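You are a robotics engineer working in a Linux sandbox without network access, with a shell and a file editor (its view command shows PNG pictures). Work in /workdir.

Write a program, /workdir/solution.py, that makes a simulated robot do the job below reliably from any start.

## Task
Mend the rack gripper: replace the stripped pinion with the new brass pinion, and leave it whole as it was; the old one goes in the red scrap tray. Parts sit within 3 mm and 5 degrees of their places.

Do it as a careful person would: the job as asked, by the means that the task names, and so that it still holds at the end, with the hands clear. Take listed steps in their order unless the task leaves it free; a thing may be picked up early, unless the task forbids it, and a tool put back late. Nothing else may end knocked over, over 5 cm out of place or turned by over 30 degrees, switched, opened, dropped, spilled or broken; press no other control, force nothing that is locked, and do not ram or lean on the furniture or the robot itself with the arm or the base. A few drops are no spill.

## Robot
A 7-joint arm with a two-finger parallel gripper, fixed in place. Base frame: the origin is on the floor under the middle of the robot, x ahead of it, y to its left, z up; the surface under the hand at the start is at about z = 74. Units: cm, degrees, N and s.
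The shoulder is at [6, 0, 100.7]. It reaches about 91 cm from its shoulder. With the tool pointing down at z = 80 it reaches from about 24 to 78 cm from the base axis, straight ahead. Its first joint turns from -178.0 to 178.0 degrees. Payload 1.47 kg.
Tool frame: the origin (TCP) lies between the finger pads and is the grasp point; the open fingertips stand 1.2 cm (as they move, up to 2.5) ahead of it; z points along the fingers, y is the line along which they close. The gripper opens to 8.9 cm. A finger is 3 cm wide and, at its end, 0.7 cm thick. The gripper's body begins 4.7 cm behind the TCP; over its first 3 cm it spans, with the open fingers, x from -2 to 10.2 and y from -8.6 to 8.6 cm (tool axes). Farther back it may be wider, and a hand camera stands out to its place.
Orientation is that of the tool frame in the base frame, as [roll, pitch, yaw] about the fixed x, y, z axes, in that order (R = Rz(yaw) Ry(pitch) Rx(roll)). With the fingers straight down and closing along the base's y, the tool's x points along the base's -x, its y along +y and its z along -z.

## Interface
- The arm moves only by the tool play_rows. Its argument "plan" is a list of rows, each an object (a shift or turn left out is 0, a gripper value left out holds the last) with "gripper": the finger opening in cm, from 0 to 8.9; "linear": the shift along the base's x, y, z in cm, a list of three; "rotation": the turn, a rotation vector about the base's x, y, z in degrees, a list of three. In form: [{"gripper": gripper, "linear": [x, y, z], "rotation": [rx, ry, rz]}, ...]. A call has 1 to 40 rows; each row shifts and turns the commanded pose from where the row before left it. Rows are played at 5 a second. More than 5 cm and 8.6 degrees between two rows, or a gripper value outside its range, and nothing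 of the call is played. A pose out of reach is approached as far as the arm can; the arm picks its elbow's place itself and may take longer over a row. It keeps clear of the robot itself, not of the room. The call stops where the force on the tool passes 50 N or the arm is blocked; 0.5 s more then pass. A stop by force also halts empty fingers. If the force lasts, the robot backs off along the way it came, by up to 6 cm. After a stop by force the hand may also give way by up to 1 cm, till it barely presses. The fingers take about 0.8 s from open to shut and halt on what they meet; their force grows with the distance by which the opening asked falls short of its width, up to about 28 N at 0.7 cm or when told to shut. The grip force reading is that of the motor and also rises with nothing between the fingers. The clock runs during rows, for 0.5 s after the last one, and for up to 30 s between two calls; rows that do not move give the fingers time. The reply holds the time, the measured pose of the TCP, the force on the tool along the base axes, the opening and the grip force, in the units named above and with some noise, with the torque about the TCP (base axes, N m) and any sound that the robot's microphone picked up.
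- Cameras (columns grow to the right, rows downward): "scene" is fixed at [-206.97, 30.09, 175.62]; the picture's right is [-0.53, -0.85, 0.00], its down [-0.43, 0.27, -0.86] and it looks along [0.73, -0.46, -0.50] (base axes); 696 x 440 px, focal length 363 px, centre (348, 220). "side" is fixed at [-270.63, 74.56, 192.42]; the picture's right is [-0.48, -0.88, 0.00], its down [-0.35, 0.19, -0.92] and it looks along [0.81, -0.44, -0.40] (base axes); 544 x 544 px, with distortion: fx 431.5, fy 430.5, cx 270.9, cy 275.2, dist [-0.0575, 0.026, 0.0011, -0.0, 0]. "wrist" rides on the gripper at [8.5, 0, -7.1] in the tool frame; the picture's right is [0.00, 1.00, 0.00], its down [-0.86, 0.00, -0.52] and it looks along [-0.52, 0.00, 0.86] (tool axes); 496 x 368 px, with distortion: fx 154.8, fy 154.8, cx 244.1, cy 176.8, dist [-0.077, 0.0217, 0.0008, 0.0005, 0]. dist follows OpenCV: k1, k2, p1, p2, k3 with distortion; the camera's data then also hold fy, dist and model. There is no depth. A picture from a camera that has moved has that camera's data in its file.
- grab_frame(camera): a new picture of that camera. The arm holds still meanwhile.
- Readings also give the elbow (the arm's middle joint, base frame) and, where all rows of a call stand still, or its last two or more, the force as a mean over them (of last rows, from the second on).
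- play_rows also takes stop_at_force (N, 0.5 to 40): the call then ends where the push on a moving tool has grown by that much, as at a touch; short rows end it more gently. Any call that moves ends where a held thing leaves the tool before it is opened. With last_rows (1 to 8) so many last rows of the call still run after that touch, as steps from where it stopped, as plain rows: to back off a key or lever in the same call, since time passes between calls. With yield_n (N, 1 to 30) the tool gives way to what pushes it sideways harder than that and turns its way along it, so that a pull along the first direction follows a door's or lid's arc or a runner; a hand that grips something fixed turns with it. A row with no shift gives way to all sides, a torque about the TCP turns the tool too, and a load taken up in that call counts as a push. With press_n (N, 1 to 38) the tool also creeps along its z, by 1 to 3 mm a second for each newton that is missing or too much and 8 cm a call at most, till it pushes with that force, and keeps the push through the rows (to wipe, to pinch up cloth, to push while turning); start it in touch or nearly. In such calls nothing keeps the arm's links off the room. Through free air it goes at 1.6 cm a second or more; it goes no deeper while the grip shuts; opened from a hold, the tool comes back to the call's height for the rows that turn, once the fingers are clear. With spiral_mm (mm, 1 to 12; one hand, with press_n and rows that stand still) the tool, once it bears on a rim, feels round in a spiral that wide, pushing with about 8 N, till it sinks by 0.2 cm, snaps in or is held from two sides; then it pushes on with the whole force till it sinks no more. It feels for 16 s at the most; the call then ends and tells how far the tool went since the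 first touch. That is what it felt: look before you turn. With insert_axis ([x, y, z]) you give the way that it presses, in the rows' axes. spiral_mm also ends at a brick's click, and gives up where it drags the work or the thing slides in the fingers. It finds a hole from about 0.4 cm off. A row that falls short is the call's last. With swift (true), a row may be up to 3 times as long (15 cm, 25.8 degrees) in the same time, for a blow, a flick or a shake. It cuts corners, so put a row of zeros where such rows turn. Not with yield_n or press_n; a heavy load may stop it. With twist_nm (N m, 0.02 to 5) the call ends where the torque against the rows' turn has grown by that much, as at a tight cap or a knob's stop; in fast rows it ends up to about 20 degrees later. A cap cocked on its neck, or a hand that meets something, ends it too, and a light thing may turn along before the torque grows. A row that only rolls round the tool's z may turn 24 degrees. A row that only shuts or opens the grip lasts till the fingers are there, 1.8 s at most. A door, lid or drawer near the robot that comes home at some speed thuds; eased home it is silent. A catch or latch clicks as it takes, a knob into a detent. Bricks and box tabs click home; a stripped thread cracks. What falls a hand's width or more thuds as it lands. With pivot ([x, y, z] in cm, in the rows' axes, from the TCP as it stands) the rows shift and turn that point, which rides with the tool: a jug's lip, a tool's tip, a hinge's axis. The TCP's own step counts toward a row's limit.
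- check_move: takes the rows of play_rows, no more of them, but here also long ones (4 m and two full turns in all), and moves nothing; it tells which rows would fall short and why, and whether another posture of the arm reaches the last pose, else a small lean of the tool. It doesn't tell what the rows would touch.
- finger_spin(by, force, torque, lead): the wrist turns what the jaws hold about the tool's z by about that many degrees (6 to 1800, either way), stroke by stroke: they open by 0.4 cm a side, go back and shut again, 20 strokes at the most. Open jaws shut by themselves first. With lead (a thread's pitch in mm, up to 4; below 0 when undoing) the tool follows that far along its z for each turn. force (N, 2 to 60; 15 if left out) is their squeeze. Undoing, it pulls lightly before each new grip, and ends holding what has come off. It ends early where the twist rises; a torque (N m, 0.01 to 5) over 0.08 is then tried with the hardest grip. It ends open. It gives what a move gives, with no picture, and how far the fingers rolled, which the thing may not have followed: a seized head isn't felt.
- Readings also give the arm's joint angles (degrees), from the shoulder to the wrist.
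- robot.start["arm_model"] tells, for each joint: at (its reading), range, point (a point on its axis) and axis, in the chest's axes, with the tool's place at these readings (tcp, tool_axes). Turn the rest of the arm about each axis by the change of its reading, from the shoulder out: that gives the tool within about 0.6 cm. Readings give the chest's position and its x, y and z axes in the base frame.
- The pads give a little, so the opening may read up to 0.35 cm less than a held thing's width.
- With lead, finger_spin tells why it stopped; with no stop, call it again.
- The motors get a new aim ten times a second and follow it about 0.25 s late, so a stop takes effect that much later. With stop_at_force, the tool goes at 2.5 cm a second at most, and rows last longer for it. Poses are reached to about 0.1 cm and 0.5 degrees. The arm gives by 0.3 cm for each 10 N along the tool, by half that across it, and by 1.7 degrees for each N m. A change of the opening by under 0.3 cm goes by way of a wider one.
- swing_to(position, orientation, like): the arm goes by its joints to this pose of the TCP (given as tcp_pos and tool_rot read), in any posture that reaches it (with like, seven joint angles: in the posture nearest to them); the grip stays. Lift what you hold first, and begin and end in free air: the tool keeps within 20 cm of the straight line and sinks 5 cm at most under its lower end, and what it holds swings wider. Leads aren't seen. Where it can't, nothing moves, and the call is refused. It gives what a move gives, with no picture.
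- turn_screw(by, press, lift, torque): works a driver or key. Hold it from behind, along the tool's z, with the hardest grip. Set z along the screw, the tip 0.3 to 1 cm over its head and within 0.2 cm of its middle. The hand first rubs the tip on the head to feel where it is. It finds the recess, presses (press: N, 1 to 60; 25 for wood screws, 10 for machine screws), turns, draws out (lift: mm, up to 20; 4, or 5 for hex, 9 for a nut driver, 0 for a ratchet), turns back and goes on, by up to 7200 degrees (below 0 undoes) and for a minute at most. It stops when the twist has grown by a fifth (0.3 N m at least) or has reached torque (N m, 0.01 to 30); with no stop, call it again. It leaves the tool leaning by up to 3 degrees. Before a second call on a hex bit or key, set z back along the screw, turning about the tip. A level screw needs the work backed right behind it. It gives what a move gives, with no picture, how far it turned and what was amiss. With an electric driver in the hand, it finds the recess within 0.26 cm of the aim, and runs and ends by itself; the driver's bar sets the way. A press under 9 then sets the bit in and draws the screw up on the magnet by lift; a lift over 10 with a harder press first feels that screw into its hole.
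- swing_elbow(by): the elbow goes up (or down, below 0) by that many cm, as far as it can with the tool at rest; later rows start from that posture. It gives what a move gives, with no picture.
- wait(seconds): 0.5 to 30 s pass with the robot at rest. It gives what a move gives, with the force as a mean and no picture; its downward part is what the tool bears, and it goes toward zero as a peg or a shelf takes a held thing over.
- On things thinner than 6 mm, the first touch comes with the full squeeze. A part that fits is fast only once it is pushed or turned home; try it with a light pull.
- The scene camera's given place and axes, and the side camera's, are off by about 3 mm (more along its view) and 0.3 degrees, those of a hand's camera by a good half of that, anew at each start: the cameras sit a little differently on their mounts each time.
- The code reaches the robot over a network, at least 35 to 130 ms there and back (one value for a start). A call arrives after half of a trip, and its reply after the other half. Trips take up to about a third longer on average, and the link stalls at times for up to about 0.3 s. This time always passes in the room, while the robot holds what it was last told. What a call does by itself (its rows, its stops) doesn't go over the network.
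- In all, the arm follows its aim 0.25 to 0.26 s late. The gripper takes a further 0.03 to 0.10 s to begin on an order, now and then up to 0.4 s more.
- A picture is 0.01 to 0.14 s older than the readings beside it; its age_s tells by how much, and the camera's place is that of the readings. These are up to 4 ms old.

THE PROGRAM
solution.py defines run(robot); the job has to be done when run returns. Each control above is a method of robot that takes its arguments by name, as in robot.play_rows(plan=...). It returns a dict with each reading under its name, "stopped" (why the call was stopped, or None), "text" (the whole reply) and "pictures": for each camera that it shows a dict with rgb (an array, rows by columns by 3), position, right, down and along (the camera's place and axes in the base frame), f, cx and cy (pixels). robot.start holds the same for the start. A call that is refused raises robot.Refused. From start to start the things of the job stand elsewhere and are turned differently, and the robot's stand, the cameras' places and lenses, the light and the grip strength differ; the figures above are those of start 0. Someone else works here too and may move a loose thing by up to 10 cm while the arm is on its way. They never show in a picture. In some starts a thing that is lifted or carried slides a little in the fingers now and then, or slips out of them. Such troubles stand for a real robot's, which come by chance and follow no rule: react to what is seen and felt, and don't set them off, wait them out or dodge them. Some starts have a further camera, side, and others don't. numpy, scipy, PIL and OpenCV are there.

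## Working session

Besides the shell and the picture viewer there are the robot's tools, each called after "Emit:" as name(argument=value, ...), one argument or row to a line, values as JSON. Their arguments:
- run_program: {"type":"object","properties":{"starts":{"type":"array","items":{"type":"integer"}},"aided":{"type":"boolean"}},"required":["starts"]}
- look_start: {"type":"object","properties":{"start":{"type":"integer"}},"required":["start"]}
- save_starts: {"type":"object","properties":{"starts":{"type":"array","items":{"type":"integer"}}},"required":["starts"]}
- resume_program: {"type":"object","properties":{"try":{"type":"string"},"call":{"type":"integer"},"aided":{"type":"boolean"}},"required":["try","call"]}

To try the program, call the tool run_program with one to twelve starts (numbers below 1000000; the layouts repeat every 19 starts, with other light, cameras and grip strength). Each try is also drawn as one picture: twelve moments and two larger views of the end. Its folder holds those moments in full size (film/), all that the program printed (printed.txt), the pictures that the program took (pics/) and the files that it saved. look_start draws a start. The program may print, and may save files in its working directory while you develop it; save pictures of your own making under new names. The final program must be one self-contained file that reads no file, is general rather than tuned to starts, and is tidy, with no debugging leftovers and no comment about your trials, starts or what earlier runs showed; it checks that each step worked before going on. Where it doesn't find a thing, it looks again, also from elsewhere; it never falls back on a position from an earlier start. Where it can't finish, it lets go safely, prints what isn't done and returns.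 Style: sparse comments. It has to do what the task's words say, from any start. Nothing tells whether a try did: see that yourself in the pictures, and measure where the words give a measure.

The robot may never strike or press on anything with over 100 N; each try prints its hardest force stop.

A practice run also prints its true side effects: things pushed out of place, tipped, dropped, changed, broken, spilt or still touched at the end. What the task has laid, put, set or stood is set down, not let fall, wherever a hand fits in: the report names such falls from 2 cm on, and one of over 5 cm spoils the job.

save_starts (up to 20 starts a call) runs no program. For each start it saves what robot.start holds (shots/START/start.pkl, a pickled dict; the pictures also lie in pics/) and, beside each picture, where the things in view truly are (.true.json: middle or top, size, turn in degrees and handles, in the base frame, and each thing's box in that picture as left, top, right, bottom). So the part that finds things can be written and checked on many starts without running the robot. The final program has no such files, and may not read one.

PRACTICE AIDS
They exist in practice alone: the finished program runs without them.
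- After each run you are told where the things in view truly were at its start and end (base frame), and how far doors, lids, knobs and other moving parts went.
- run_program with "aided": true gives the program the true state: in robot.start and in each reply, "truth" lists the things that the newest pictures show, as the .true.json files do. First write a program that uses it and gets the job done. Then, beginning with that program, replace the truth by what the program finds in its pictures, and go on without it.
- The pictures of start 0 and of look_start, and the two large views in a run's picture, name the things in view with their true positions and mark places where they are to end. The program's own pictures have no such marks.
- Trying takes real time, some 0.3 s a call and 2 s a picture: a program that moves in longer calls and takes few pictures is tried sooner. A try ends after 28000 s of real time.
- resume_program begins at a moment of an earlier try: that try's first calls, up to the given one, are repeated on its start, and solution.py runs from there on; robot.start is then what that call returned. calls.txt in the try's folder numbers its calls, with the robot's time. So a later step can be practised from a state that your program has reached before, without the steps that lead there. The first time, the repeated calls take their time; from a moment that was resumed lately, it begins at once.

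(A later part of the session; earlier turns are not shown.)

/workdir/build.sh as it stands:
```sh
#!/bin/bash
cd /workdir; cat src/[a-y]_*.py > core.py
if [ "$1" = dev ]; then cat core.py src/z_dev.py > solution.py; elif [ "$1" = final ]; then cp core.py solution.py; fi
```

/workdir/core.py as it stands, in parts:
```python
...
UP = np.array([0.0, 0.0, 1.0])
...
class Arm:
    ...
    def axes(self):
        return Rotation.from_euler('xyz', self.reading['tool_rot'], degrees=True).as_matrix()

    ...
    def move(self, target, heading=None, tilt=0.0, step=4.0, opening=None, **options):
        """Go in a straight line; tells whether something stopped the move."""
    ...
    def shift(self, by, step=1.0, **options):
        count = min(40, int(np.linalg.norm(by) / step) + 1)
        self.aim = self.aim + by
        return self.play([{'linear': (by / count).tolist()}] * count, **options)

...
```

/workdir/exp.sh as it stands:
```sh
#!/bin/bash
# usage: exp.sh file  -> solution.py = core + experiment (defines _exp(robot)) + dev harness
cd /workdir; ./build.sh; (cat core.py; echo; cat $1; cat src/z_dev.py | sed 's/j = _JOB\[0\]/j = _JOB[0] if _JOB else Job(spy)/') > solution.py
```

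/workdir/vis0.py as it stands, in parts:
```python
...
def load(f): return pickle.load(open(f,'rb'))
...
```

```bash
cd /workdir && ls runs | tail -12; ls runs/015_start29; cat runs/015_start29/printed.txt; cut -c1-260 runs/015_start29/log.txt | tail -22
```

```text
011_start27
011_start28
012_start29
012_start34
013_start29
014_start29
015_start29
015_start30
015_start31
015_start32
015_start34
015_start36
00_start.pkl
01_survey-find_gripper.pkl
02_survey-find_gripper.pkl
03_survey-overview-view_from.pkl
04_survey-overview-view_from.pkl
05_survey-measure_housing.pkl
06_survey-measure_housing.pkl
07_survey-measure_housing.pkl
08_survey-measure_housing.pkl
09_survey-measure_housing.pkl
10_take_cover_off.pkl
calls.txt
film
film.png
log.txt
pics
printed.txt
solution.py
state.pk
take_cover_off: the part slipped out of the fingers
calls 30 pics 11 cpu 13 t 54.0 housing [30.24 52.89 74.05] 315.1 seat [30.3  52.9  79.55]
Traceback (most recent call last):
  File "solution.py", line 1028, in run
    _run(spy)
    ~~~~^^^^^
  File "solution.py", line 985, in run
    job.work()
    ~~~~~~~~^^
  File "solution.py", line 978, in work
    self.attempt(step)
    ~~~~~~~~~~~~^^^^^^
  File "solution.py", line 969, in attempt
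    return step()
  File "solution.py", line 829, in take_cover_off
    grasp = home.origin + COVER_GRIP * UP
            ^^^^^^^^^^^
AttributeError: 'NoneType' object has no attribute 'origin'
   PIC 4 survey-overview-view_from []
10 survey>measure_housing>go>move 21  t 24.4 at [28.9, 54.14, 86.97] [180.0, -0.2, -45.2] F [-0.8, -0.1, -0.4] w 8.88 J [71, 28, -5, 96, 2, 56, 111]   
   PIC 5 survey-measure_housing []
12 survey>measure_housing>go>move 2  t 25.7 at [24.81, 58.29, 87.12] [180.0, -0.2, -45.1] F [-0.8, -0.1, 0.0] w 8.88 J [75, 33, -3, 88, 2, 60, 116]   
   PIC 6 survey-measure_housing []
14 survey>measure_housing>go>move 12  t 29.0 at [27.44, 49.9, 87.92] [179.8, -25.2, 44.9] F [-0.3, -0.7, -0.4] w 8.88 J [66, 9, 1, 130, -29, 20, 48]   
   PIC 7 survey-measure_housing []
16 survey>measure_housing>go>move 12  t 32.4 at [35.95, 47.07, 87.0] [-180.0, -0.1, 134.7] F [1.0, 0.6, 0.5] w 8.88 J [42, 23, 17, 104, -8, 54, -72]   
   PIC 8 survey-measure_housing []
18 survey>measure_housing>go>move 2  t 33.7 at [31.06, 52.21, 86.61] [-179.9, 0.0, 134.7] F [1.2, 0.4, -0.2] w 8.88 J [49, 28, 18, 98, -10, 56, -64]   
   PIC 9 survey-measure_housing []
20 take_cover_off>travel>go>move 1  t 36.6 at [30.43, 52.9, 86.46] [-179.9, -0.1, 135.2] F [-1.3, 1.0, 0.0] w 6.69 J [49, 29, 19, 97, -10, 56, -63]   
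21 take_cover_off>lower>move 9 {'stop_at_force': 5} t 39.0 at [30.33, 52.75, 82.19] [-179.8, -0.1, 135.2] F [0.2, -0.5, -0.2] w 6.69 J [50, 32, 18, 100, -12, 50, -62]   
22 take_cover_off>settle>shift 1  t 39.8 at [30.28, 52.81, 82.24] [-179.9, -0.1, 135.2] F [0.4, -0.5, 0.1] w 6.69 J [50, 32, 18, 100, -12, 50, -62]   
23 take_cover_off>settle>shift 1  t 40.6 at [30.28, 52.89, 82.05] [-179.9, -0.1, 135.2] F [0.4, 0.6, 0.5] w 6.69 J [50, 32, 18, 99, -12, 50, -62]   
24 take_cover_off>grip 1  t 42.4 at [30.28, 52.88, 82.08] [-179.8, -0.1, 135.1] F [0.4, 0.3, 0.7] w 5.33 J [50, 32, 18, 99, -12, 50, -62]   
   PIC 10 take_cover_off [('gear cover', [-0.0, 0.03, 1.78], -45.0, 0), ('stripped pinion', [-0.0, 0.04, 2.48], -45.0, 0)]
26 take_cover_off>shift 9 {'stop_at_force': 25} t 45.1 at [30.26, 52.99, 83.23] [-179.8, -0.1, 135.1] F [-0.2, -0.5, 0.1] w 5.33 J [50, 31, 18, 99, -12, 52, -62]  pop 
27 take_cover_off>travel>go>move 3  t 46.4 at [30.22, 52.78, 88.54] [-179.8, -0.1, 135.2] F [0.4, -0.9, -0.9] w 5.33 J [49, 27, 20, 96, -10, 59, -63]   
28 take_cover_off>travel>go>move 7  t 49.2 at [45.1, 51.1, 88.35] [-179.8, -0.1, 135.1] F [0.6, 1.2, -0.2] w 5.26 J [41, 40, 17, 76, -11, 66, -76]   
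29 take_cover_off>set_down>lower>move 23 {'stop_at_force': 5} t 52.8 at [45.25, 51.22, 81.93] [-179.7, -0.1, 135.1] F [0.5, 0.1, -0.8] w 0.0 J [42, 44, 14, 79, -12, 59, -76] stopped in row 16: the held thing left the tool; the commanded pose is  
30 take_cover_off>set_down>lower>move>note 1  t 54.0 at [45.22, 51.16, 81.88] [-179.6, -0.1, 135.1] F [-0.4, -0.6, -0.3] w 2.49 J [42, 44, 14, 79, -12, 59, -76]   
```

```bash
cd /workdir && cat runs/015_start30/printed.txt; cut -c1-250 runs/015_start30/log.txt | tail -50
```

```text
fit_brass: the part slipped out of the fingers
fit_brass: a pose is out of reach
fit_brass: the brass pinion was not caught
fit_brass: a pose is out of reach
fit_brass: a pose is out of reach
Stopped: a pose is out of reach. Not done: fit the brass pinion, put the cover back.
calls 204 pics 61 cpu 32 t 275.9 housing [40.88 49.35 74.01] 314.9 seat [40.9  49.29 79.51]
155 fit_brass>pick_brass>spot_pinion>hunt>overview>view_from>go>move 5  t 216.2 at [26.37, 51.23, 104.01] [-179.9, -19.8, 143.4] F [-1.0, 0.2, -0.1] w 2.81 J [17, 16, 50, 94, 7, 71, -80]   
   PIC 44 fit_brass-pick_brass-spot_pinion-hunt-overview-view_from []
157 fit_brass>pick_brass>spot_pinion>view_over>travel>go>move 5  t 218.6 at [39.33, 40.34, 104.07] [-179.8, -0.2, 128.5] F [-0.4, 0.3, -0.5] w 2.81 J [13, 11, 41, 94, -7, 78, -73]   
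158 fit_brass>pick_brass>spot_pinion>view_over>go>move 5  t 220.1 at [39.18, 40.22, 86.72] [-179.7, -0.1, 128.6] F [-0.6, 0.8, 0.9] w 2.81 J [14, 21, 40, 113, -17, 52, -66]   
   PIC 45 fit_brass-pick_brass-spot_pinion-view_over []
160 fit_brass>pick_brass>spot_pinion>hunt>overview>go>move 5  t 221.9 at [39.59, 40.34, 104.02] [-179.8, -0.2, 128.6] F [0.0, 0.5, -0.4] w 2.81 J [12, 12, 43, 94, -8, 78, -72]   
161 fit_brass>pick_brass>spot_pinion>hunt>overview>view_from>go>move 5  t 224.2 at [52.98, 28.7, 103.73] [-179.8, -20.1, 106.1] F [0.8, 0.3, -0.4] w 2.81 J [-6, 13, 34, 94, 13, 72, -83]   
   PIC 46 fit_brass-pick_brass-spot_pinion-hunt-overview-view_from []
163 fit_brass>pick_brass>spot_pinion>view_over>travel>go>move 5  t 227.1 at [38.28, 40.18, 103.96] [-179.8, 0.1, 120.9] F [-0.4, -0.6, 0.8] w 2.81 J [12, 10, 43, 96, -7, 77, -65]   
164 fit_brass>pick_brass>spot_pinion>view_over>go>move 5  t 228.7 at [37.97, 39.96, 86.93] [-179.8, 0.1, 121.0] F [-1.1, -0.2, -0.1] w 2.81 J [15, 19, 39, 115, -15, 52, -59]   
   PIC 47 fit_brass-pick_brass-spot_pinion-view_over []
166 fit_brass>pick_brass>spot_pinion>hunt>overview>go>move 5  t 230.4 at [38.46, 39.79, 103.8] [-179.8, 0.0, 120.9] F [0.5, -0.1, -0.3] w 2.81 J [12, 9, 42, 97, -6, 77, -66]   
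167 fit_brass>pick_brass>spot_pinion>hunt>overview>view_from>go>move 4  t 232.5 at [41.21, 54.12, 103.67] [-179.6, -20.0, 131.4] F [0.4, -0.4, -0.2] w 2.81 J [24, 40, 45, 62, -8, 81, -70]   
   PIC 48 fit_brass-pick_brass-spot_pinion-hunt-overview-view_from []
169 fit_brass>pick_brass>spot_pinion>view_over>travel>go>move 3  t 235.2 at [41.07, 54.2, 105.83] [-179.8, -0.1, 131.6] F [-0.9, 0.3, -0.5] w 2.81 J [45, 48, 35, 36, -25, 101, -66]   
170 fit_brass>pick_brass>spot_pinion>view_over>travel>go>move 10  t 236.8 at [41.29, 54.67, 105.8] [-179.8, -0.2, 130.6] F [-1.4, -0.2, -0.3] w 2.81 J [49, 52, 33, 27, -26, 105, -67]   REACH
171 fit_brass>pick_brass>spot_pinion>view_over>travel>go>move 4  t 239.1 at [39.41, 40.28, 105.72] [-179.9, 0.1, 130.5] F [-1.1, 0.5, 0.3] w 2.81 J [14, 12, 41, 91, -8, 80, -75]   
172 fit_brass>pick_brass>spot_pinion>view_over>go>move 5  t 240.8 at [39.4, 40.04, 87.18] [-180.0, 0.2, 130.5] F [-1.0, 0.7, 0.5] w 2.81 J [13, 20, 40, 113, -17, 53, -69]   
   PIC 49 fit_brass-pick_brass-spot_pinion-view_over []
174 fit_brass>pick_brass>spot_pinion>hunt>overview>go>move 5  t 242.6 at [39.52, 40.12, 104.2] [179.9, 0.1, 130.5] F [-0.1, -0.1, 0.3] w 2.81 J [11, 11, 44, 94, -8, 78, -75]   
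175 fit_brass>pick_brass>spot_pinion>hunt>overview>view_from>go>move 3  t 243.7 at [40.03, 39.15, 104.23] [-179.9, -19.7, 124.4] F [0.1, -0.2, -0.3] w 2.81 J [1, 7, 42, 101, 16, 72, -86]   
   PIC 50 fit_brass-pick_brass-spot_pinion-hunt-overview-view_from []
177 fit_brass>pick_brass>spot_pinion>view_over>travel>go>move 3  t 246.3 at [38.94, 39.69, 104.28] [179.9, 0.1, 124.8] F [0.3, -0.6, 0.0] w 2.81 J [10, 10, 44, 96, -7, 77, -70]   
178 fit_brass>pick_brass>spot_pinion>view_over>go>move 5  t 248.0 at [39.11, 39.59, 87.27] [179.9, 0.1, 124.8] F [0.8, 0.3, 0.1] w 2.81 J [13, 19, 40, 114, -16, 52, -64]   
   PIC 51 fit_brass-pick_brass-spot_pinion-view_over []
180 fit_brass>pick_brass>spot_pinion>view_over>travel>go>move 2  t 249.2 at [45.95, 41.25, 87.28] [-179.9, 0.0, 109.4] F [1.0, -0.3, -0.1] w 2.81 J [18, 29, 34, 99, -19, 58, -52]   
   PIC 52 fit_brass-pick_brass-spot_pinion-view_over []
182 fit_brass>pick_brass>spot_pinion>view_over>travel>go>move 3  t 250.7 at [37.32, 38.87, 87.35] [179.9, 0.1, 109.5] F [-0.7, -0.5, -0.2] w 2.81 J [15, 15, 38, 118, -12, 50, -50]   
   PIC 53 fit_brass-pick_brass-spot_pinion-view_over []
184 fit_brass>pick_brass>spot_pinion>hunt>overview>go>move 5  t 252.5 at [37.02, 38.87, 104.12] [179.9, 0.0, 109.5] F [-0.7, 0.3, -0.4] w 2.81 J [13, 4, 40, 101, -3, 76, -56]   
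185 fit_brass>pick_brass>spot_pinion>hunt>overview>view_from>go>move 5  t 254.0 at [26.48, 50.74, 104.31] [-179.8, -19.7, 143.1] F [-0.1, 1.1, 0.6] w 2.81 J [18, 15, 48, 94, 9, 72, -81]   
   PIC 54 fit_brass-pick_brass-spot_pinion-hunt-overview-view_from []
187 fit_brass>pick_brass>spot_pinion>view_over>travel>go>move 5  t 256.5 at [39.41, 40.0, 103.92] [-179.9, 0.1, 128.1] F [-0.1, -0.6, 0.1] w 2.81 J [15, 10, 39, 95, -7, 77, -73]   
188 fit_brass>pick_brass>spot_pinion>view_over>go>move 5  t 258.0 at [39.33, 39.91, 87.06] [-179.9, 0.4, 128.2] F [0.5, -0.3, 0.2] w 2.81 J [15, 20, 38, 113, -16, 52, -67]   
   PIC 55 fit_brass-pick_brass-spot_pinion-view_over []
190 fit_brass>pick_brass>spot_pinion>hunt>overview>go>move 5  t 259.9 at [39.23, 40.13, 104.34] [179.9, 0.3, 128.2] F [-0.9, 0.1, 0.1] w 2.81 J [13, 11, 41, 94, -8, 78, -72]   
191 fit_brass>pick_brass>spot_pinion>hunt>overview>view_from>go>move 5  t 261.5 at [53.4, 28.02, 104.63] [-179.7, -19.9, 105.8] F [-0.6, 0.5, 0.8] w 2.81 J [-5, 13, 31, 93, 14, 73, -84]   
   PIC 56 fit_brass-pick_brass-spot_pinion-hunt-overview-view_from []
193 fit_brass>pick_brass>spot_pinion>view_over>travel>go>move 5  t 263.8 at [38.4, 39.84, 104.16] [179.9, 0.5, 120.9] F [-0.4, -0.8, 0.0] w 2.81 J [14, 9, 41, 96, -6, 77, -66]   
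194 fit_brass>pick_brass>spot_pinion>view_over>go>move 5  t 265.4 at [38.35, 39.47, 86.89] [179.9, 0.4, 121.0] F [-0.1, 0.4, 0.0] w 2.81 J [16, 18, 38, 116, -14, 51, -60]   
   PIC 57 fit_brass-pick_brass-spot_pinion-view_over []
196 fit_brass>pick_brass>spot_pinion>view_over>travel>go>move 3  t 266.9 at [39.99, 48.56, 86.89] [179.9, 0.4, 120.9] F [0.4, 1.0, 0.5] w 2.81 J [28, 34, 34, 93, -22, 60, -52]   
   PIC 58 fit_brass-pick_brass-spot_pinion-view_over []
198 fit_brass>pick_brass>spot_pinion>view_over>travel>go>move 3  t 268.3 at [38.54, 39.69, 86.99] [179.8, 0.3, 120.9] F [-0.6, 0.1, 0.0] w 2.81 J [16, 18, 38, 115, -15, 51, -60]   
   PIC 59 fit_brass-pick_brass-spot_pinion-view_over []
200 fit_brass>pick_brass>spot_pinion>hunt>overview>go>move 5  t 270.1 at [38.49, 39.59, 104.48] [179.8, 0.4, 120.9] F [-0.3, 0.0, -0.5] w 2.81 J [14, 8, 40, 96, -6, 77, -66]   
201 fit_brass>pick_brass>spot_pinion>hunt>overview>view_from>go>move 4  t 271.6 at [41.18, 53.84, 104.06] [-179.8, -19.9, 131.4] F [-0.8, -0.3, 0.2] w 2.81 J [25, 38, 42, 63, -6, 80, -72]   
   PIC 60 fit_brass-pick_brass-spot_pinion-hunt-overview-view_from []
203 fit_brass>pick_brass>spot_pinion>view_over>travel>go>move 3  t 274.2 at [41.05, 53.79, 106.13] [-179.9, 0.2, 131.7] F [0.2, 0.2, 0.8] w 2.81 J [45, 46, 33, 39, -23, 100, -67]   
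204 fit_brass>pick_brass>spot_pinion>view_over>travel>go>move 10  t 275.9 at [41.65, 54.53, 105.99] [179.9, 0.2, 129.2] F [-0.2, -0.2, -0.3] w 2.81 J [51, 54, 28, 22, -23, 106, -68]   REACH
```

View /workdir/runs/015_start29/film.png

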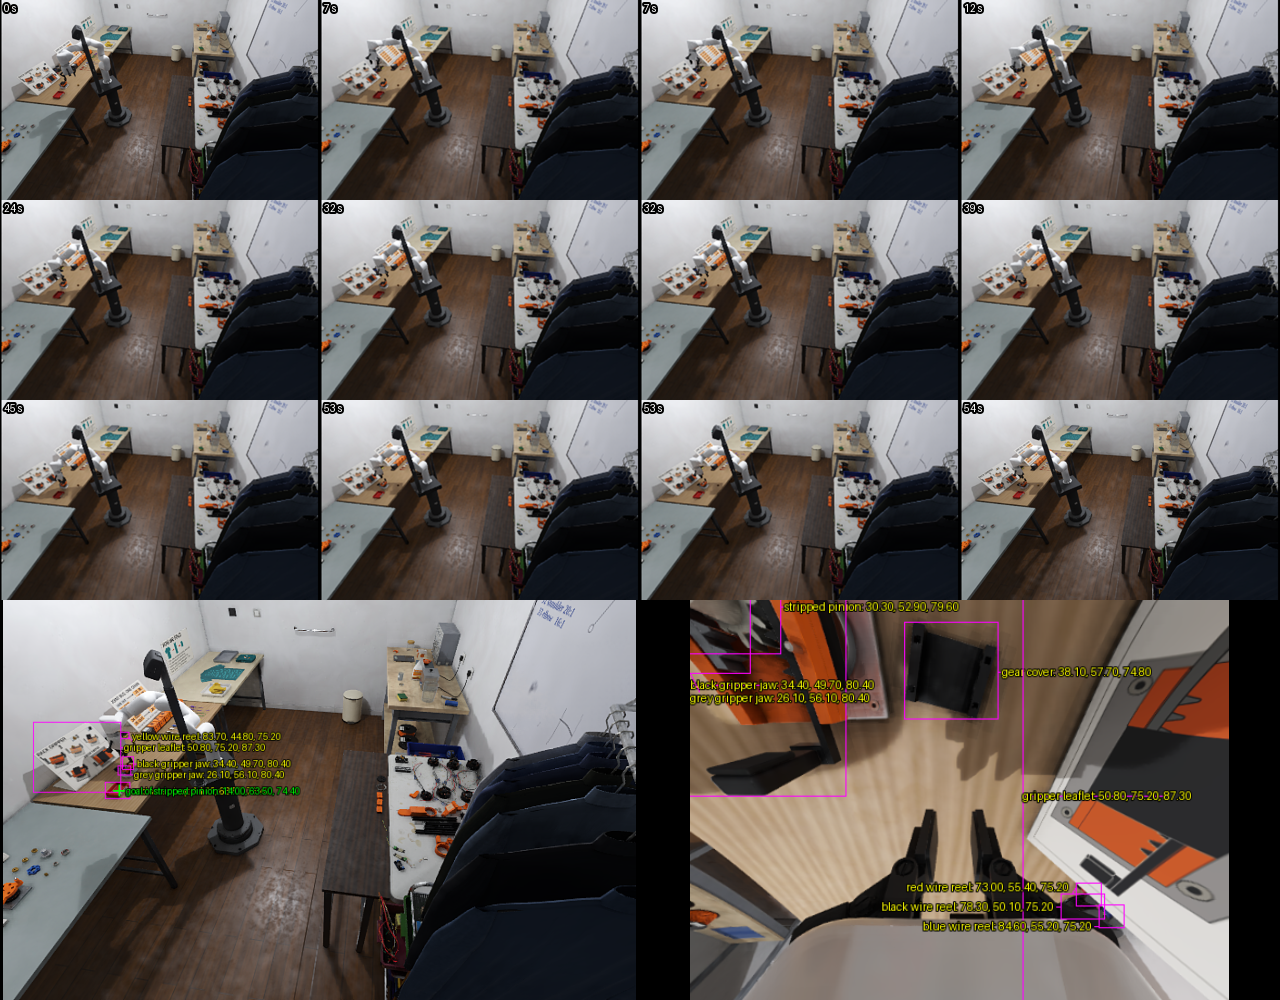

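```bash
cd /workdir && for s in 30 32; do echo == $s; grep -n -B8 -A3 "held thing left" runs/015_start$s/log.txt | cut -c1-270; done; echo; grep -n "fit_brass" runs/015_start34/log.txt | cut -c1-250 | head -30
```

```text
== 30
58-57 fit_brass>pick_brass>travel>go>move 7  t 95.2 at [32.18, 45.36, 86.96] [180.0, 0.0, -169.4] F [-0.6, 0.7, 0.6] w 2.81 J [20, 22, 44, 112, -19, 53, -117]   
59-58 fit_brass>pick_brass>lower>move 15 {'stop_at_force': 5} t 98.7 at [32.15, 45.43, 79.57] [180.0, -0.1, -169.6] F [0.1, 0.0, 0.8] w 2.81 J [24, 30, 38, 114, -26, 44, -112]   
60-   PIC 15 fit_brass-pick_brass [('brass pinion', [0.03, 0.08, 4.57], -170.0, 0)]
61-60 fit_brass>pick_brass>lower>move 4 {'stop_at_force': 5} t 100.4 at [32.13, 45.29, 77.69] [180.0, -0.1, -169.6] F [0.2, 0.1, 1.4] w 2.81 J [25, 32, 37, 115, -28, 42, -111]   
62-61 fit_brass>pick_brass>settle>shift 1  t 101.1 at [32.14, 45.48, 77.72] [180.0, 0.0, -169.6] F [-0.1, -0.3, 0.8] w 2.81 J [25, 32, 37, 114, -28, 42, -111]   
63-62 fit_brass>pick_brass>settle>shift 1  t 101.9 at [32.16, 45.47, 77.61] [180.0, -0.1, -169.6] F [-1.2, 0.3, 0.0] w 2.81 J [25, 33, 37, 114, -29, 42, -111]   
64-63 fit_brass>pick_brass>grip 1  t 103.0 at [32.16, 45.47, 77.62] [180.0, -0.1, -169.6] F [0.2, 0.4, 0.1] w 1.51 J [25, 33, 37, 114, -29, 42, -111]   
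65-64 fit_brass>travel>go>move 4  t 104.4 at [32.41, 45.48, 84.98] [180.0, -0.1, -169.6] F [0.2, -0.2, -0.6] w 1.51 J [21, 25, 43, 112, -21, 51, -116]   
66:65 fit_brass>travel>go>move 7  t 106.6 at [40.89, 49.08, 85.19] [-179.6, -0.2, 135.9] F [-0.1, 0.8, 0.3] w 0.0 J [32, 36, 28, 91, -19, 58, -70] stopped in row 7: the held thing left the tool; the commanded pose is   
67-66 fit_brass>travel>go>move>note 1  t 107.8 at [40.89, 49.08, 85.19] [-179.6, -0.2, 136.0] F [-0.3, 0.1, 0.6] w 2.45 J [32, 36, 28, 91, -19, 58, -70]   
68-67 fit_brass>pick_brass>spot_pinion>view_over>travel>go>move 1  t 108.8 at [40.88, 48.92, 86.99] [179.9, -0.1, 136.0] F [-0.6, -0.1, -0.2] w 2.45 J [32, 34, 29, 91, -18, 60, -70]   
69-68 fit_brass>pick_brass>spot_pinion>view_over>travel>go>move 3  t 110.7 at [36.1, 41.26, 87.2] [179.9, -0.1, 136.0] F [-0.6, -0.5, -0.3] w 2.81 J [23, 16, 33, 116, -11, 51, -74]   
== 32
20-19 take_cover_off>travel>go>move 1  t 34.9 at [19.72, 56.48, 86.02] [-179.9, 0.0, 135.7] F [0.0, -0.4, -0.3] w 6.7 J [56, 30, 24, 98, -14, 56, -50]   
21-20 take_cover_off>lower>move 8 {'stop_at_force': 5} t 37.1 at [19.67, 56.39, 82.05] [-179.9, 0.0, 135.7] F [0.3, 0.2, -0.7] w 6.7 J [57, 33, 23, 100, -16, 51, -49]   
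22-21 take_cover_off>settle>shift 1  t 37.9 at [19.65, 56.41, 81.96] [-179.9, 0.0, 135.7] F [-0.4, -1.3, -0.5] w 6.7 J [57, 33, 23, 100, -16, 51, -49]   
23-22 take_cover_off>grip 1  t 39.6 at [19.67, 56.44, 81.97] [-179.9, 0.0, 135.5] F [0.7, 0.1, -0.9] w 5.33 J [57, 33, 23, 100, -16, 51, -49]  pop 
24-   PIC 10 take_cover_off [('gear cover', [0.02, -0.07, 1.67], -45.0, 0), ('stripped pinion', [-0.05, -0.0, 2.37], -45.0, 0)]
25-24 take_cover_off>shift 9 {'stop_at_force': 25} t 42.3 at [19.56, 56.36, 83.2] [-179.9, 0.0, 135.5] F [0.4, -0.6, 0.1] w 5.33 J [57, 32, 23, 100, -15, 52, -49]   
26-25 take_cover_off>travel>go>move 3  t 43.6 at [19.44, 56.34, 88.5] [-179.9, 0.0, 135.5] F [0.1, 0.3, -0.3] w 5.33 J [56, 27, 25, 97, -13, 59, -50]   
27-26 take_cover_off>travel>go>move 7  t 45.7 at [6.03, 62.69, 88.33] [-180.0, 0.1, 135.4] F [-0.2, 0.0, 0.3] w 5.33 J [71, 38, 26, 82, -17, 65, -36]   
28:27 take_cover_off>set_down>lower>move 23 {'stop_at_force': 5} t 47.9 at [5.88, 62.66, 85.12] [-179.8, 0.1, 135.5] F [-0.4, -0.4, -0.5] w 0.02 J [71, 40, 26, 84, -18, 61, -35] stopped in row 8: the held thing left the tool; the commanded pose is   
29-28 take_cover_off>set_down>lower>move>note 1  t 49.0 at [5.89, 62.65, 85.2] [-179.8, 0.1, 135.5] F [-0.2, -0.3, -0.3] w 2.5 J [71, 40, 26, 84, -18, 61, -35]   

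48:47 fit_brass>pick_brass>spot_pinion>view_over>travel>go>move 3  t 83.4 at [44.8, 30.22, 86.85] [179.9, 0.1, 120.0] F [-0.4, 0.5, -0.1] w 2.79 J [27, 11, 11, 120, -3, 48, -80]   
49:48 fit_brass>pick_brass>spot_pinion>view_over>travel>go>move 8  t 85.6 at [54.56, 0.62, 86.96] [179.9, -0.3, 90.1] F [1.3, 0.4, 0.2] w 2.79 J [6, 10, -5, 122, 2, 48, -91]   
50:   PIC 12 fit_brass-pick_brass-spot_pinion-view_over []
51:50 fit_brass>pick_brass>travel>go>move 3  t 87.4 at [54.48, 6.64, 86.92] [179.9, -0.1, 69.5] F [-0.2, 0.8, 0.2] w 2.79 J [12, 11, -4, 121, 1, 48, -62]   
52:51 fit_brass>pick_brass>lower>move 15 {'stop_at_force': 5} t 91.0 at [54.53, 6.57, 79.51] [179.9, -0.1, 69.6] F [0.7, 0.3, 0.3] w 2.79 J [11, 19, -3, 124, 2, 37, -63]   
53:   PIC 13 fit_brass-pick_brass [('brass pinion', [-0.08, -0.01, 4.51], 10.0, 0)]
54:53 fit_brass>pick_brass>lower>move 4 {'stop_at_force': 5} t 93.1 at [54.58, 6.46, 77.81] [179.9, -0.1, 69.6] F [0.9, 0.0, 0.1] w 2.79 J [11, 21, -3, 124, 2, 35, -64] stopped in row 4: the force on the tool changed by as much as was aske  
55:54 fit_brass>pick_brass>lower>shift 3  t 94.4 at [54.57, 6.53, 79.92] [179.8, -0.2, 69.7] F [0.2, -0.1, 0.3] w 2.79 J [11, 18, -3, 124, 2, 38, -63]   
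56:55 fit_brass>pick_brass>spot_pinion>view_over>travel>go>move 4  t 96.1 at [54.55, 6.54, 87.08] [179.8, -0.2, 69.6] F [0.5, -0.6, 0.2] w 2.79 J [11, 10, -3, 121, 1, 48, -63]   
57:56 fit_brass>pick_brass>spot_pinion>view_over>travel>go>move 2  t 97.2 at [53.88, 0.53, 87.02] [179.8, -0.2, 84.9] F [0.2, 0.0, -0.1] w 2.79 J [5, 9, -4, 123, 1, 48, -85]   
58:   PIC 14 fit_brass-pick_brass-spot_pinion-view_over []
59:58 fit_brass>pick_brass>travel>go>move 2  t 99.3 at [54.59, 6.47, 87.06] [179.8, 0.1, 70.0] F [0.9, -0.1, -0.5] w 2.79 J [10, 11, -3, 121, 0, 49, -63]   
60:59 fit_brass>pick_brass>lower>move 15 {'stop_at_force': 5} t 103.8 at [54.59, 6.6, 79.61] [179.8, 0.1, 70.0] F [-0.3, 0.2, 0.6] w 2.79 J [10, 19, -2, 124, 1, 37, -63]   
61:   PIC 15 fit_brass-pick_brass [('brass pinion', [-0.12, -0.07, 4.61], 10.0, 0)]
62:61 fit_brass>pick_brass>lower>move 4 {'stop_at_force': 5} t 105.4 at [54.54, 6.49, 77.89] [179.9, 0.1, 70.0] F [0.0, -0.4, 0.0] w 2.79 J [10, 21, -2, 124, 1, 35, -63]   
63:62 fit_brass>pick_brass>settle>shift 1  t 106.3 at [54.65, 6.47, 77.75] [179.9, 0.1, 70.1] F [1.8, -0.1, 2.7] w 2.79 J [10, 21, -2, 124, 1, 35, -63]   
64:63 fit_brass>pick_brass>settle>shift 1  t 107.1 at [54.64, 6.46, 77.72] [179.9, 0.0, 70.1] F [2.7, -0.9, 4.2] w 2.76 J [10, 21, -2, 124, 1, 35, -63]   
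65:64 fit_brass>pick_brass>settle>shift 1  t 108.0 at [54.64, 6.44, 77.66] [179.9, 0.0, 70.1] F [3.9, -1.0, 5.2] w 2.76 J [10, 21, -2, 124, 1, 35, -63]   
66:65 fit_brass>pick_brass>settle>shift 1  t 108.8 at [54.62, 6.44, 77.66] [179.9, 0.0, 70.0] F [3.9, -0.5, 4.0] w 2.7 J [10, 21, -2, 124, 1, 35, -63]   
67:66 fit_brass>pick_brass>settle>shift 1  t 109.7 at [54.61, 6.44, 77.66] [179.9, 0.0, 70.0] F [5.8, -1.8, 4.8] w 2.71 J [10, 21, -2, 124, 1, 35, -63]   
68:67 fit_brass>pick_brass>grip 1  t 110.9 at [54.25, 6.58, 77.36] [-180.0, 0.1, 70.0] F [0.3, 0.3, 3.7] w 1.48 J [10, 21, -2, 125, 1, 34, -63]   
69:68 fit_brass>travel>go>move 4  t 112.3 at [54.26, 6.55, 85.29] [179.9, 0.0, 70.0] F [1.0, 0.8, 0.2] w 1.48 J [10, 12, -2, 122, 0, 46, -63]   
70:69 fit_brass>travel>go>move 3  t 113.7 at [48.81, 11.06, 85.15] [179.8, 0.0, 90.5] F [0.5, 0.4, 0.0] w 1.48 J [12, 4, 3, 132, 0, 43, -76]   
71:70 fit_brass>lower>move 1 {'stop_at_force': 5} t 114.6 at [48.78, 11.03, 84.7] [179.9, 0.0, 90.4] F [0.3, -0.5, -0.3] w 1.48 J [12, 5, 3, 133, 0, 42, -76]   
72:   PIC 16 fit_brass [('brass pinion', [0.07, 0.02, 2.3], 30.0, 0)]
73:72 fit_brass>settle>shift 1  t 115.6 at [48.75, 11.08, 84.3] [179.8, 0.0, 90.4] F [-0.8, 0.2, -1.0] w 1.48 J [12, 5, 3, 133, 0, 42, -76]   
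74:73 fit_brass>settle>shift 1  t 116.4 at [48.75, 11.04, 84.31] [179.8, 0.0, 90.4] F [0.2, 0.2, -0.8] w 1.48 J [12, 5, 3, 133, 0, 42, -76]   
75:74 fit_brass>shift 28 {'stop_at_force': 10} t 123.0 at [48.82, 10.98, 81.96] [179.8, 0.0, 90.4] F [-1.5, 1.1, 0.5] w 1.48 J [12, 8, 3, 134, -1, 38, -76] stopped in row 28: the force on the tool changed by as much as was ask  
76:75 fit_brass>release 1  t 124.0 at [48.81, 10.98, 81.95] [179.9, 0.0, 90.4] F [0.0, -0.2, 0.3] w 2.75 J [12, 8, 3, 134, -1, 38, -76]   
77:76 fit_brass>go>move 5  t 125.7 at [48.78, 10.99, 86.53] [179.8, 0.0, 90.4] F [1.2, 0.8, 0.2] w 2.82 J [12, 3, 3, 132, 0, 45, -76]   
```

View /workdir/runs/015_start32/film.png

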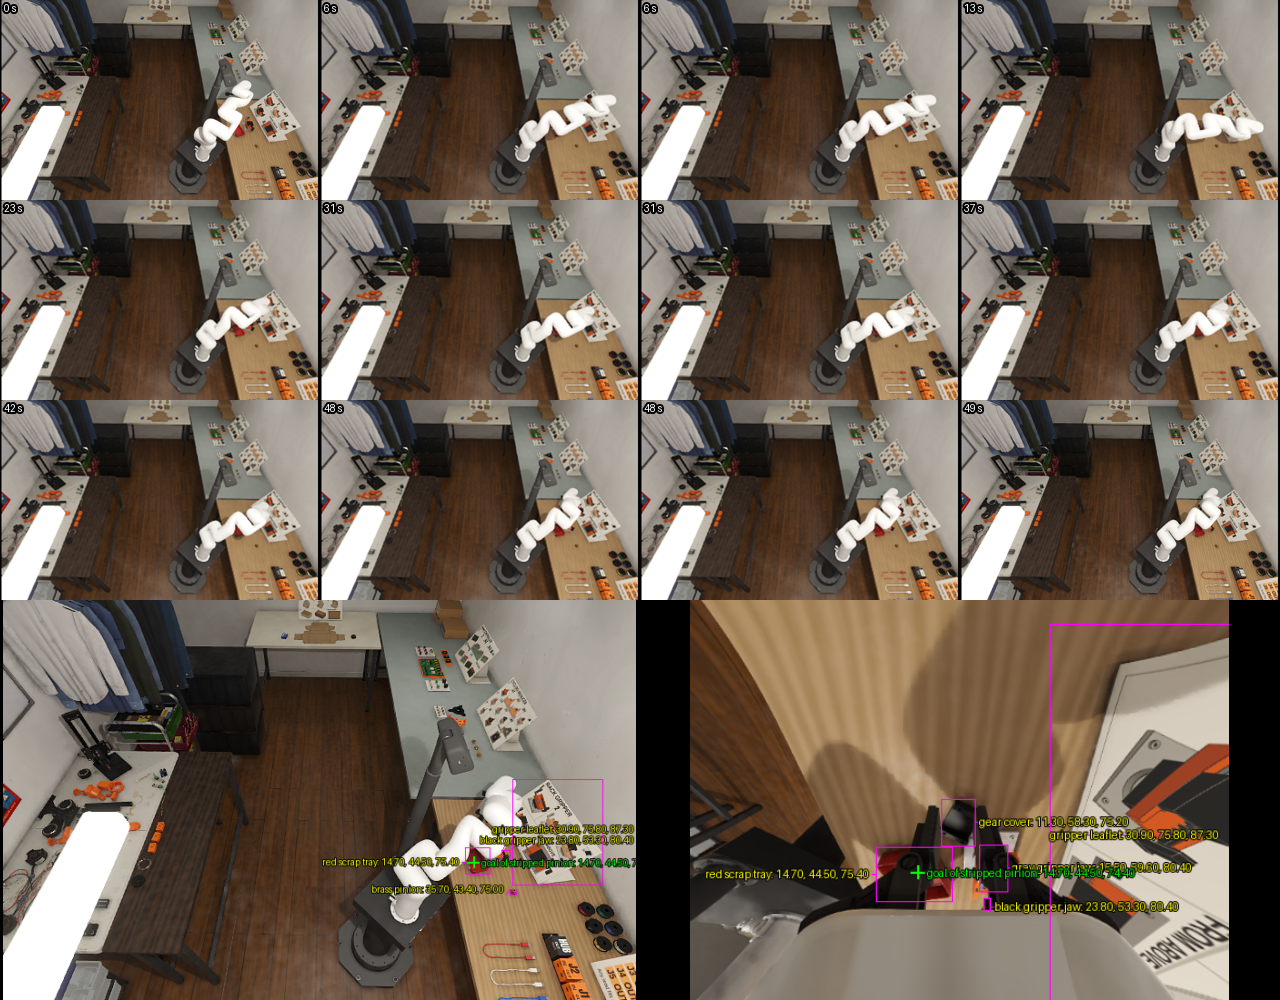

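View /workdir/runs/015_start30/film.png

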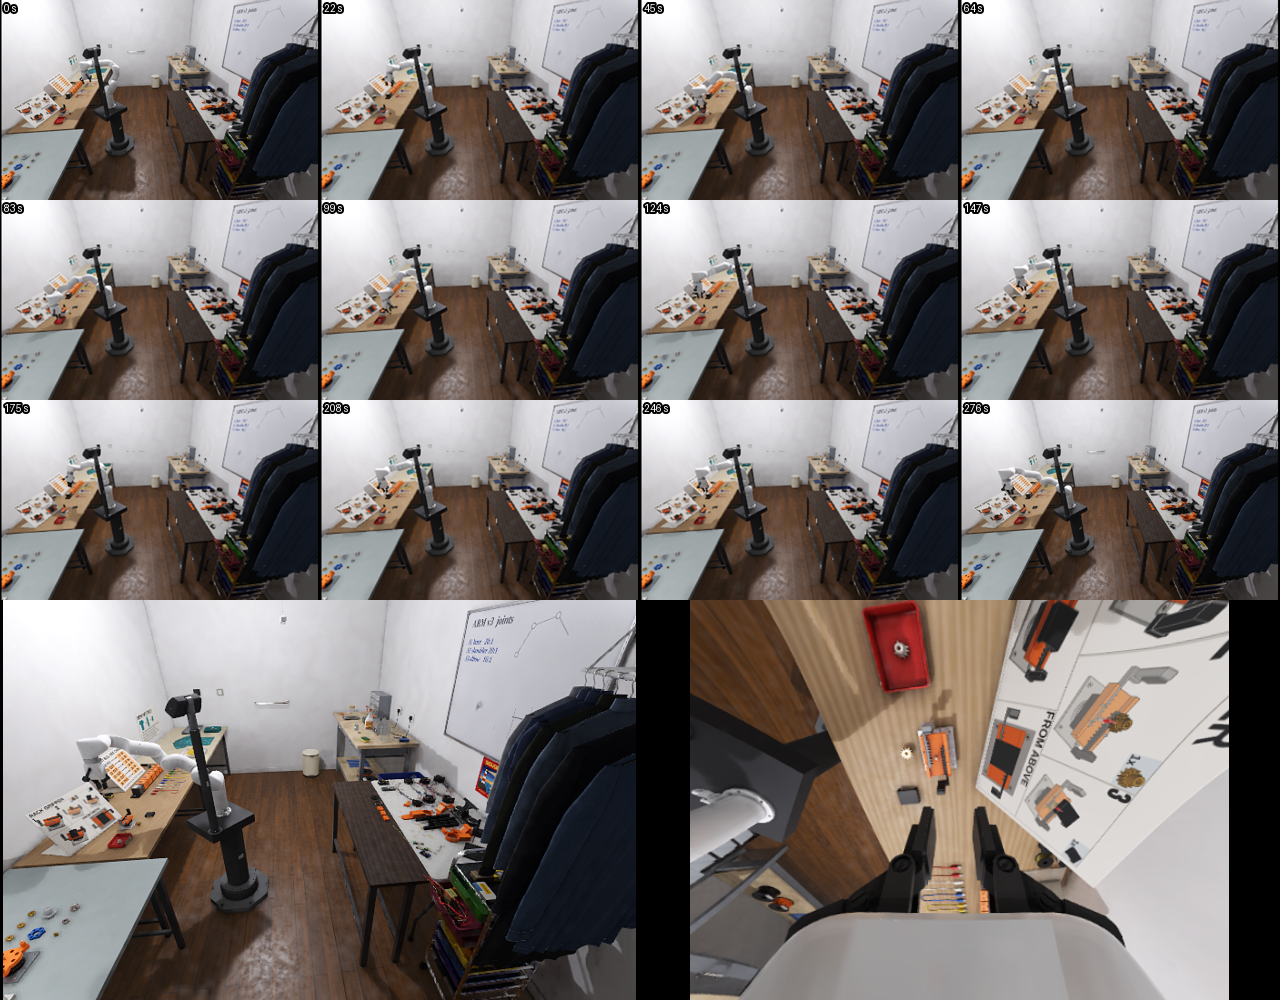

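```bash
cd /workdir && cat runs/015_start29/calls.txt | tail -8 | cut -c1-200; cat tmp/e1.py | head -40; cat data.py sheet.py; python3 - <<'E'
import pickle,glob
for f in sorted(glob.glob('runs/015_start30/*.pkl'))[15:22]:
    p=pickle.load(open(f,'rb'))
    print(f[17:],[{k:v for k,v in t.items() if k not in('box',)} for t in p['truth'] if 'brass' in t['name']])
E
```

```text
23 40.6 s play_rows
24 42.4 s play_rows
25 42.5 s grab_frame
26 45.1 s play_rows
27 46.4 s play_rows
28 49.2 s play_rows
29 52.8 s play_rows
30 54.0 s play_rows
def run(robot):
    arm=Arm(robot); top=arm.position; h=arm.heading
    def tr(): return [(t['name'][:5],t.get('now'),t.get('yaw'),t['centre']) for t in robot.grab_frame(camera='wrist')['truth'] if 'jaw' in t['name'] or 'brass' in t['name']]
    print(tr())
    for dh,f in ((0,8),(0,14),(-2,14),(-4,14),(2,14)):
        arm.move(top,h+dh); arm.settle(top)
        arm.shift(-2.7*UP,step=0.1,stop_at_force=f); print(dh,f,arm.position,arm.reading['contact_force'],arm.reading['torque'],arm.reading['text'][:300] if dh==0 and f==8 else '',tr())
        arm.move(at(arm.aim,top[2]),step=0.4)
from vis0 import *
import glob,os
def dirv(a): return np.array([np.cos(np.radians(a)),np.sin(np.radians(a)),0])
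def run_pics(d):
    out=[]
    for f in sorted(glob.glob(d+'/*.pkl')):
        p=load(f); p['name']=os.path.basename(f)[:-4]; p['file']=f; out.append(p)
    return out
def T(p,name):
    for t in p.get('truth') or []:
        if t['name']==name and 'centre' in t: return t
def mkview(cam,p):
    import core
    return core.View(cam,p,p['tcp'],p['rot'],p['w'])
def draw(view,body,colours,others=(),scale=5,half=70,reach=2,centre=None):
    import core
    e=core.outline(body,view,colours,others)
    c=view.project(body.world(np.mean([(b[1]+b[2])/2 for b in body.boxes],0)) if centre is None else centre).round().astype(int)
    x0,y0=c[0]-half,c[1]-half
    im=cv2.warpAffine(view.picture['rgb'][:,:,::-1].copy(),np.float32([[scale,0,-x0*scale],[0,scale,-y0*scale]]),(2*half*scale,2*half*scale),flags=cv2.INTER_CUBIC)
    if len(e[0])>3:
        for q in view.project(body.world(e[1])): cv2.circle(im,tuple(((q-[x0,y0])*scale).round().astype(int).tolist()),2,(0,255,0),-1)
        for q in core.trace(body,view,e,reach)[1]: cv2.circle(im,tuple(((q-[x0,y0])*scale).round().astype(int).tolist()),1,(255,0,255),-1)
    return im
import sys,glob,os
from data import *
d=sys.argv[1]; idx=[int(x) for x in sys.argv[2].split(',')] if len(sys.argv)>2 and sys.argv[2]!='-' else None
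fs=sorted(glob.glob(d+'/*.pkl'),key=lambda f:int(os.path.basename(f).split('_')[0])); fs=[fs[i] for i in idx] if idx else fs
sc=float(sys.argv[3]) if len(sys.argv)>3 else 1; ims=[]
for f in fs:
    im=load(f)['rgb'][:300,:,::-1].copy()
    if sc>=2: im=im[60:280,124:364]
    im=cv2.resize(im,None,fx=sc,fy=sc,interpolation=cv2.INTER_CUBIC); cv2.putText(im,os.path.basename(f)[:40],(4,im.shape[0]-6),0,0.5,(0,255,0),1); ims.append(im)
tile(ims,min(len(ims),max(1,1600//ims[0].shape[1])),'tmp/a.png')
15_fit_brass-pick_brass.pkl [{'name': 'brass pinion', 'centre': [32.1, 45.5, 75.0], 'size': [2.8, 2.8, 2.0], 'yaw': -170.0, 'tilt': 0, 'foot_top_z': [74.0, 76.0]}]
16_fit_brass-pick_brass-spot_pinion-view_over.pkl [{'name': 'brass pinion', 'centre': [35.8, 45.4, 75.1], 'size': [2.8, 2.8, 2.0], 'yaw': 89.0, 'tilt': 119, 'foot_top_z': [73.1, 77.1]}]
17_fit_brass-pick_brass-spot_pinion-hunt-overview-view_from.pkl [{'name': 'brass pinion', 'centre': [35.8, 45.4, 75.1], 'size': [2.8, 2.8, 2.0], 'yaw': 89.0, 'tilt': 119, 'foot_top_z': [73.1, 77.1]}]
18_fit_brass-pick_brass-spot_pinion-view_over.pkl [{'name': 'brass pinion', 'centre': [35.8, 45.4, 75.1], 'size': [2.8, 2.8, 2.0], 'yaw': 89.0, 'tilt': 119, 'foot_top_z': [73.1, 77.1]}]
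19_fit_brass-pick_brass-spot_pinion-view_over.pkl [{'name': 'brass pinion', 'centre': [35.8, 45.4, 75.1], 'size': [2.8, 2.8, 2.0], 'yaw': 89.0, 'tilt': 119, 'foot_top_z': [73.1, 77.1]}]
20_fit_brass-pick_brass-spot_pinion-view_over.pkl [{'name': 'brass pinion', 'centre': [35.8, 45.4, 75.1], 'size': [2.8, 2.8, 2.0], 'yaw': 89.0, 'tilt': 119, 'foot_top_z': [73.1, 77.1]}]
21_fit_brass-pick_brass-spot_pinion-hunt-overview-view_from.pkl [{'name': 'brass pinion', 'centre': [35.8, 45.4, 75.1], 'size': [2.8, 2.8, 2.0], 'yaw': 89.0, 'tilt': 119, 'foot_top_z': [73.1, 77.1]}]
```

```bash
cd /workdir && cat > tmp/e1.py <<'E'
def run(robot):
    arm=Arm(robot)
    def tr(tag):
        o=robot.grab_frame(camera='wrist')
        for t in o['truth']:
            if 'cover' in t['name']: print(tag,arm.reading['time_s'],np.round(arm.position,1),'w',arm.opening,arm.reading['finger_force'],'F',arm.reading['contact_force'],np.round(arm.axes.T@(t['centre']-arm.position),2),t['centre'],t['yaw'],t['tilt'],arm.reading['stopped'] and 'STOP')
    tr('a')
    arm.move(np.array([30.22,52.78,88.5]),step=2); tr('b')
    for k in range(1,4):
        arm.move(np.array([30.22+5*k,52.78-0.5*k,88.4]),step=2.5); tr('c')
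    for k in range(10):
        arm.shift(-1.0*UP,step=.6); tr('d')
        if arm.opening<4: break
    print(arm.reading['text'])
    robot.wait(seconds=1); tr('e')
E
./exp.sh tmp/e1.py
```

```text
(no output)
```

Emit:
resume_program(
  try="015_start29",
  call=26,
  aided=true,
)

```text
start 29: the program ran to its end; ended at 58 s after 17 calls; force stops 0; side effects: none; picture: runs/016_start29/film.png
truly, at the start (base frame, cm): brass pinion middle [21.1, 36.9, 75.0], turned -58.0 degrees; gear cover middle [30.3, 52.9, 80.3], turned -45.0 degrees; red scrap tray top [14.0, 63.5, 74.4], turned -45.0 degrees; red scrap tray middle [14.0, 63.5, 75.4], turned -45.0 degrees; grey gripper jaw middle [26.1, 56.1, 80.4], slid to 0.0 (shut 0.0, open 2.0)
truly, at the end (base frame, cm): brass pinion middle [21.1, 36.9, 75.0], turned -58.0 degrees; gear cover middle [45.4, 51.1, 74.8], turned -44.0 degrees; stripped pinion middle [30.3, 52.9, 79.6], turned -45.0 degrees; red scrap tray top [14.0, 63.5, 74.4], turned -45.0 degrees; black gripper jaw middle [34.4, 49.7, 80.4], slid to 0.0 (shut 0.0, open 2.0); grey gripper jaw middle [26.1, 56.1, 80.4], slid to 0.0 (shut 0.0, open 2.0); gripper leaflet middle [50.8, 75.2, 87.3], turned -52.0 degrees; red wire reel middle [73.0, 55.4, 75.2], turned 135.0 degrees; black wire reel middle [78.3, 50.1, 75.2], turned 172.0 degrees; red scrap tray middle [14.0, 63.5, 75.4], turned -45.0 degrees; red plug middle [61.2, 21.1, 74.6], turned -45.0 degrees; green wire reel middle [79.3, 60.5, 75.2], turned -114.0 degrees; yellow wire reel middle [83.7, 44.8, 75.2], turned -151.0 degrees; red plug middle [64.9, 17.4, 74.6], turned -45.0 degrees; blue wire reel middle [84.6, 55.2, 75.2], turned -77.0 degrees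; red lead middle [55.6, 11.8, 74.3]
truly, parts that move: grey gripper jaw slides from 0 (shut) to 20 (open) mm: 0 at the start, 0 to 0 on the way, 0 at the end; black gripper jaw slides from 0 (shut) to 20 (open) mm: 0 at the start, 0 to 0 on the way, 0 at the end
a 45.8 [30.3 52.9 83.2] w 5.31 20.7 F [0.7, -0.1, -0.2] [0.02 0.04 1.84] [30.3, 52.9, 81.4] -45.0 0 None
b 47.3 [30.2 52.7 88.5] w 5.31 20.9 F [0.0, 0.1, -0.5] [ 0.08 -0.03  1.81] [30.1, 52.7, 86.7] -45.0 0 None
c 48.6 [35.2 52.1 88.4] w 5.31 20.9 F [0.0, 1.2, -0.2] [0.   0.02 1.77] [35.2, 52.1, 86.6] -45.0 0 None
c 50.0 [40.2 51.7 88.5] w 5.28 21.0 F [-0.2, 1.2, 0.8] [-0.05  0.06  1.87] [40.3, 51.7, 86.6] -45.0 0 None
c 51.3 [45.2 51.1 88.6] w 5.28 20.9 F [-0.5, 0.1, 0.5] [-0.01 -0.04  1.86] [45.2, 51.1, 86.7] -45.0 0 None
d 52.5 [45.2 51.2 87.4] w 5.28 20.5 F [-0.1, 0.3, 0.0] [0.05 0.08 1.8 ] [45.2, 51.3, 85.6] -45.0 0 None
d 53.6 [45.2 51.2 86.3] w 5.28 20.7 F [0.1, -0.7, -0.6] [-0.01 -0.    1.84] [45.2, 51.2, 84.5] -45.0 0 None
d 55.7 [45.3 51.2 85.5] w 0.0 16.8 F [0.2, -1.0, -0.3] [-0.13 -0.03 10.66] [45.4, 51.1, 74.8] -44.0 0 STOP
time_s: 55.7
tcp_pos: [45.34, 51.2, 85.46]
tool_rot: [180.0, -0.1, 135.2]
contact_force: [0.2, -1.0, -0.3]
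torque: [-0.02, 0.0, 0.03]
gripper_width: 0.0
finger_force: 16.8
joint angles: [41.1, 41.8, 16.2, 77.3, -11.9, 62.5, -76.3]
elbow: [22.45, 16.25, 119.28]
joints allow a turn about the tool's z of: [280.0, -110.0]
chest position: [0.01, -0.0, 100.7]
chest axes: [[1.0, 0.0, 0.0], [0.0, 1.0, 0.0], [0.0, 0.0, 1.0]]
heard: thud
stopped in row 2: the held thing left the tool; the commanded pose is now the measured one
e 55.7 [45.3 51.2 85.5] w 0.0 16.8 F [0.2, -1.0, -0.3] [-0.13 -0.03 10.66] [45.4, 51.1, 74.8] -44.0 0 STOP
calls 17 pics 9 cpu 0 t 57.5 housing None None seat None
```

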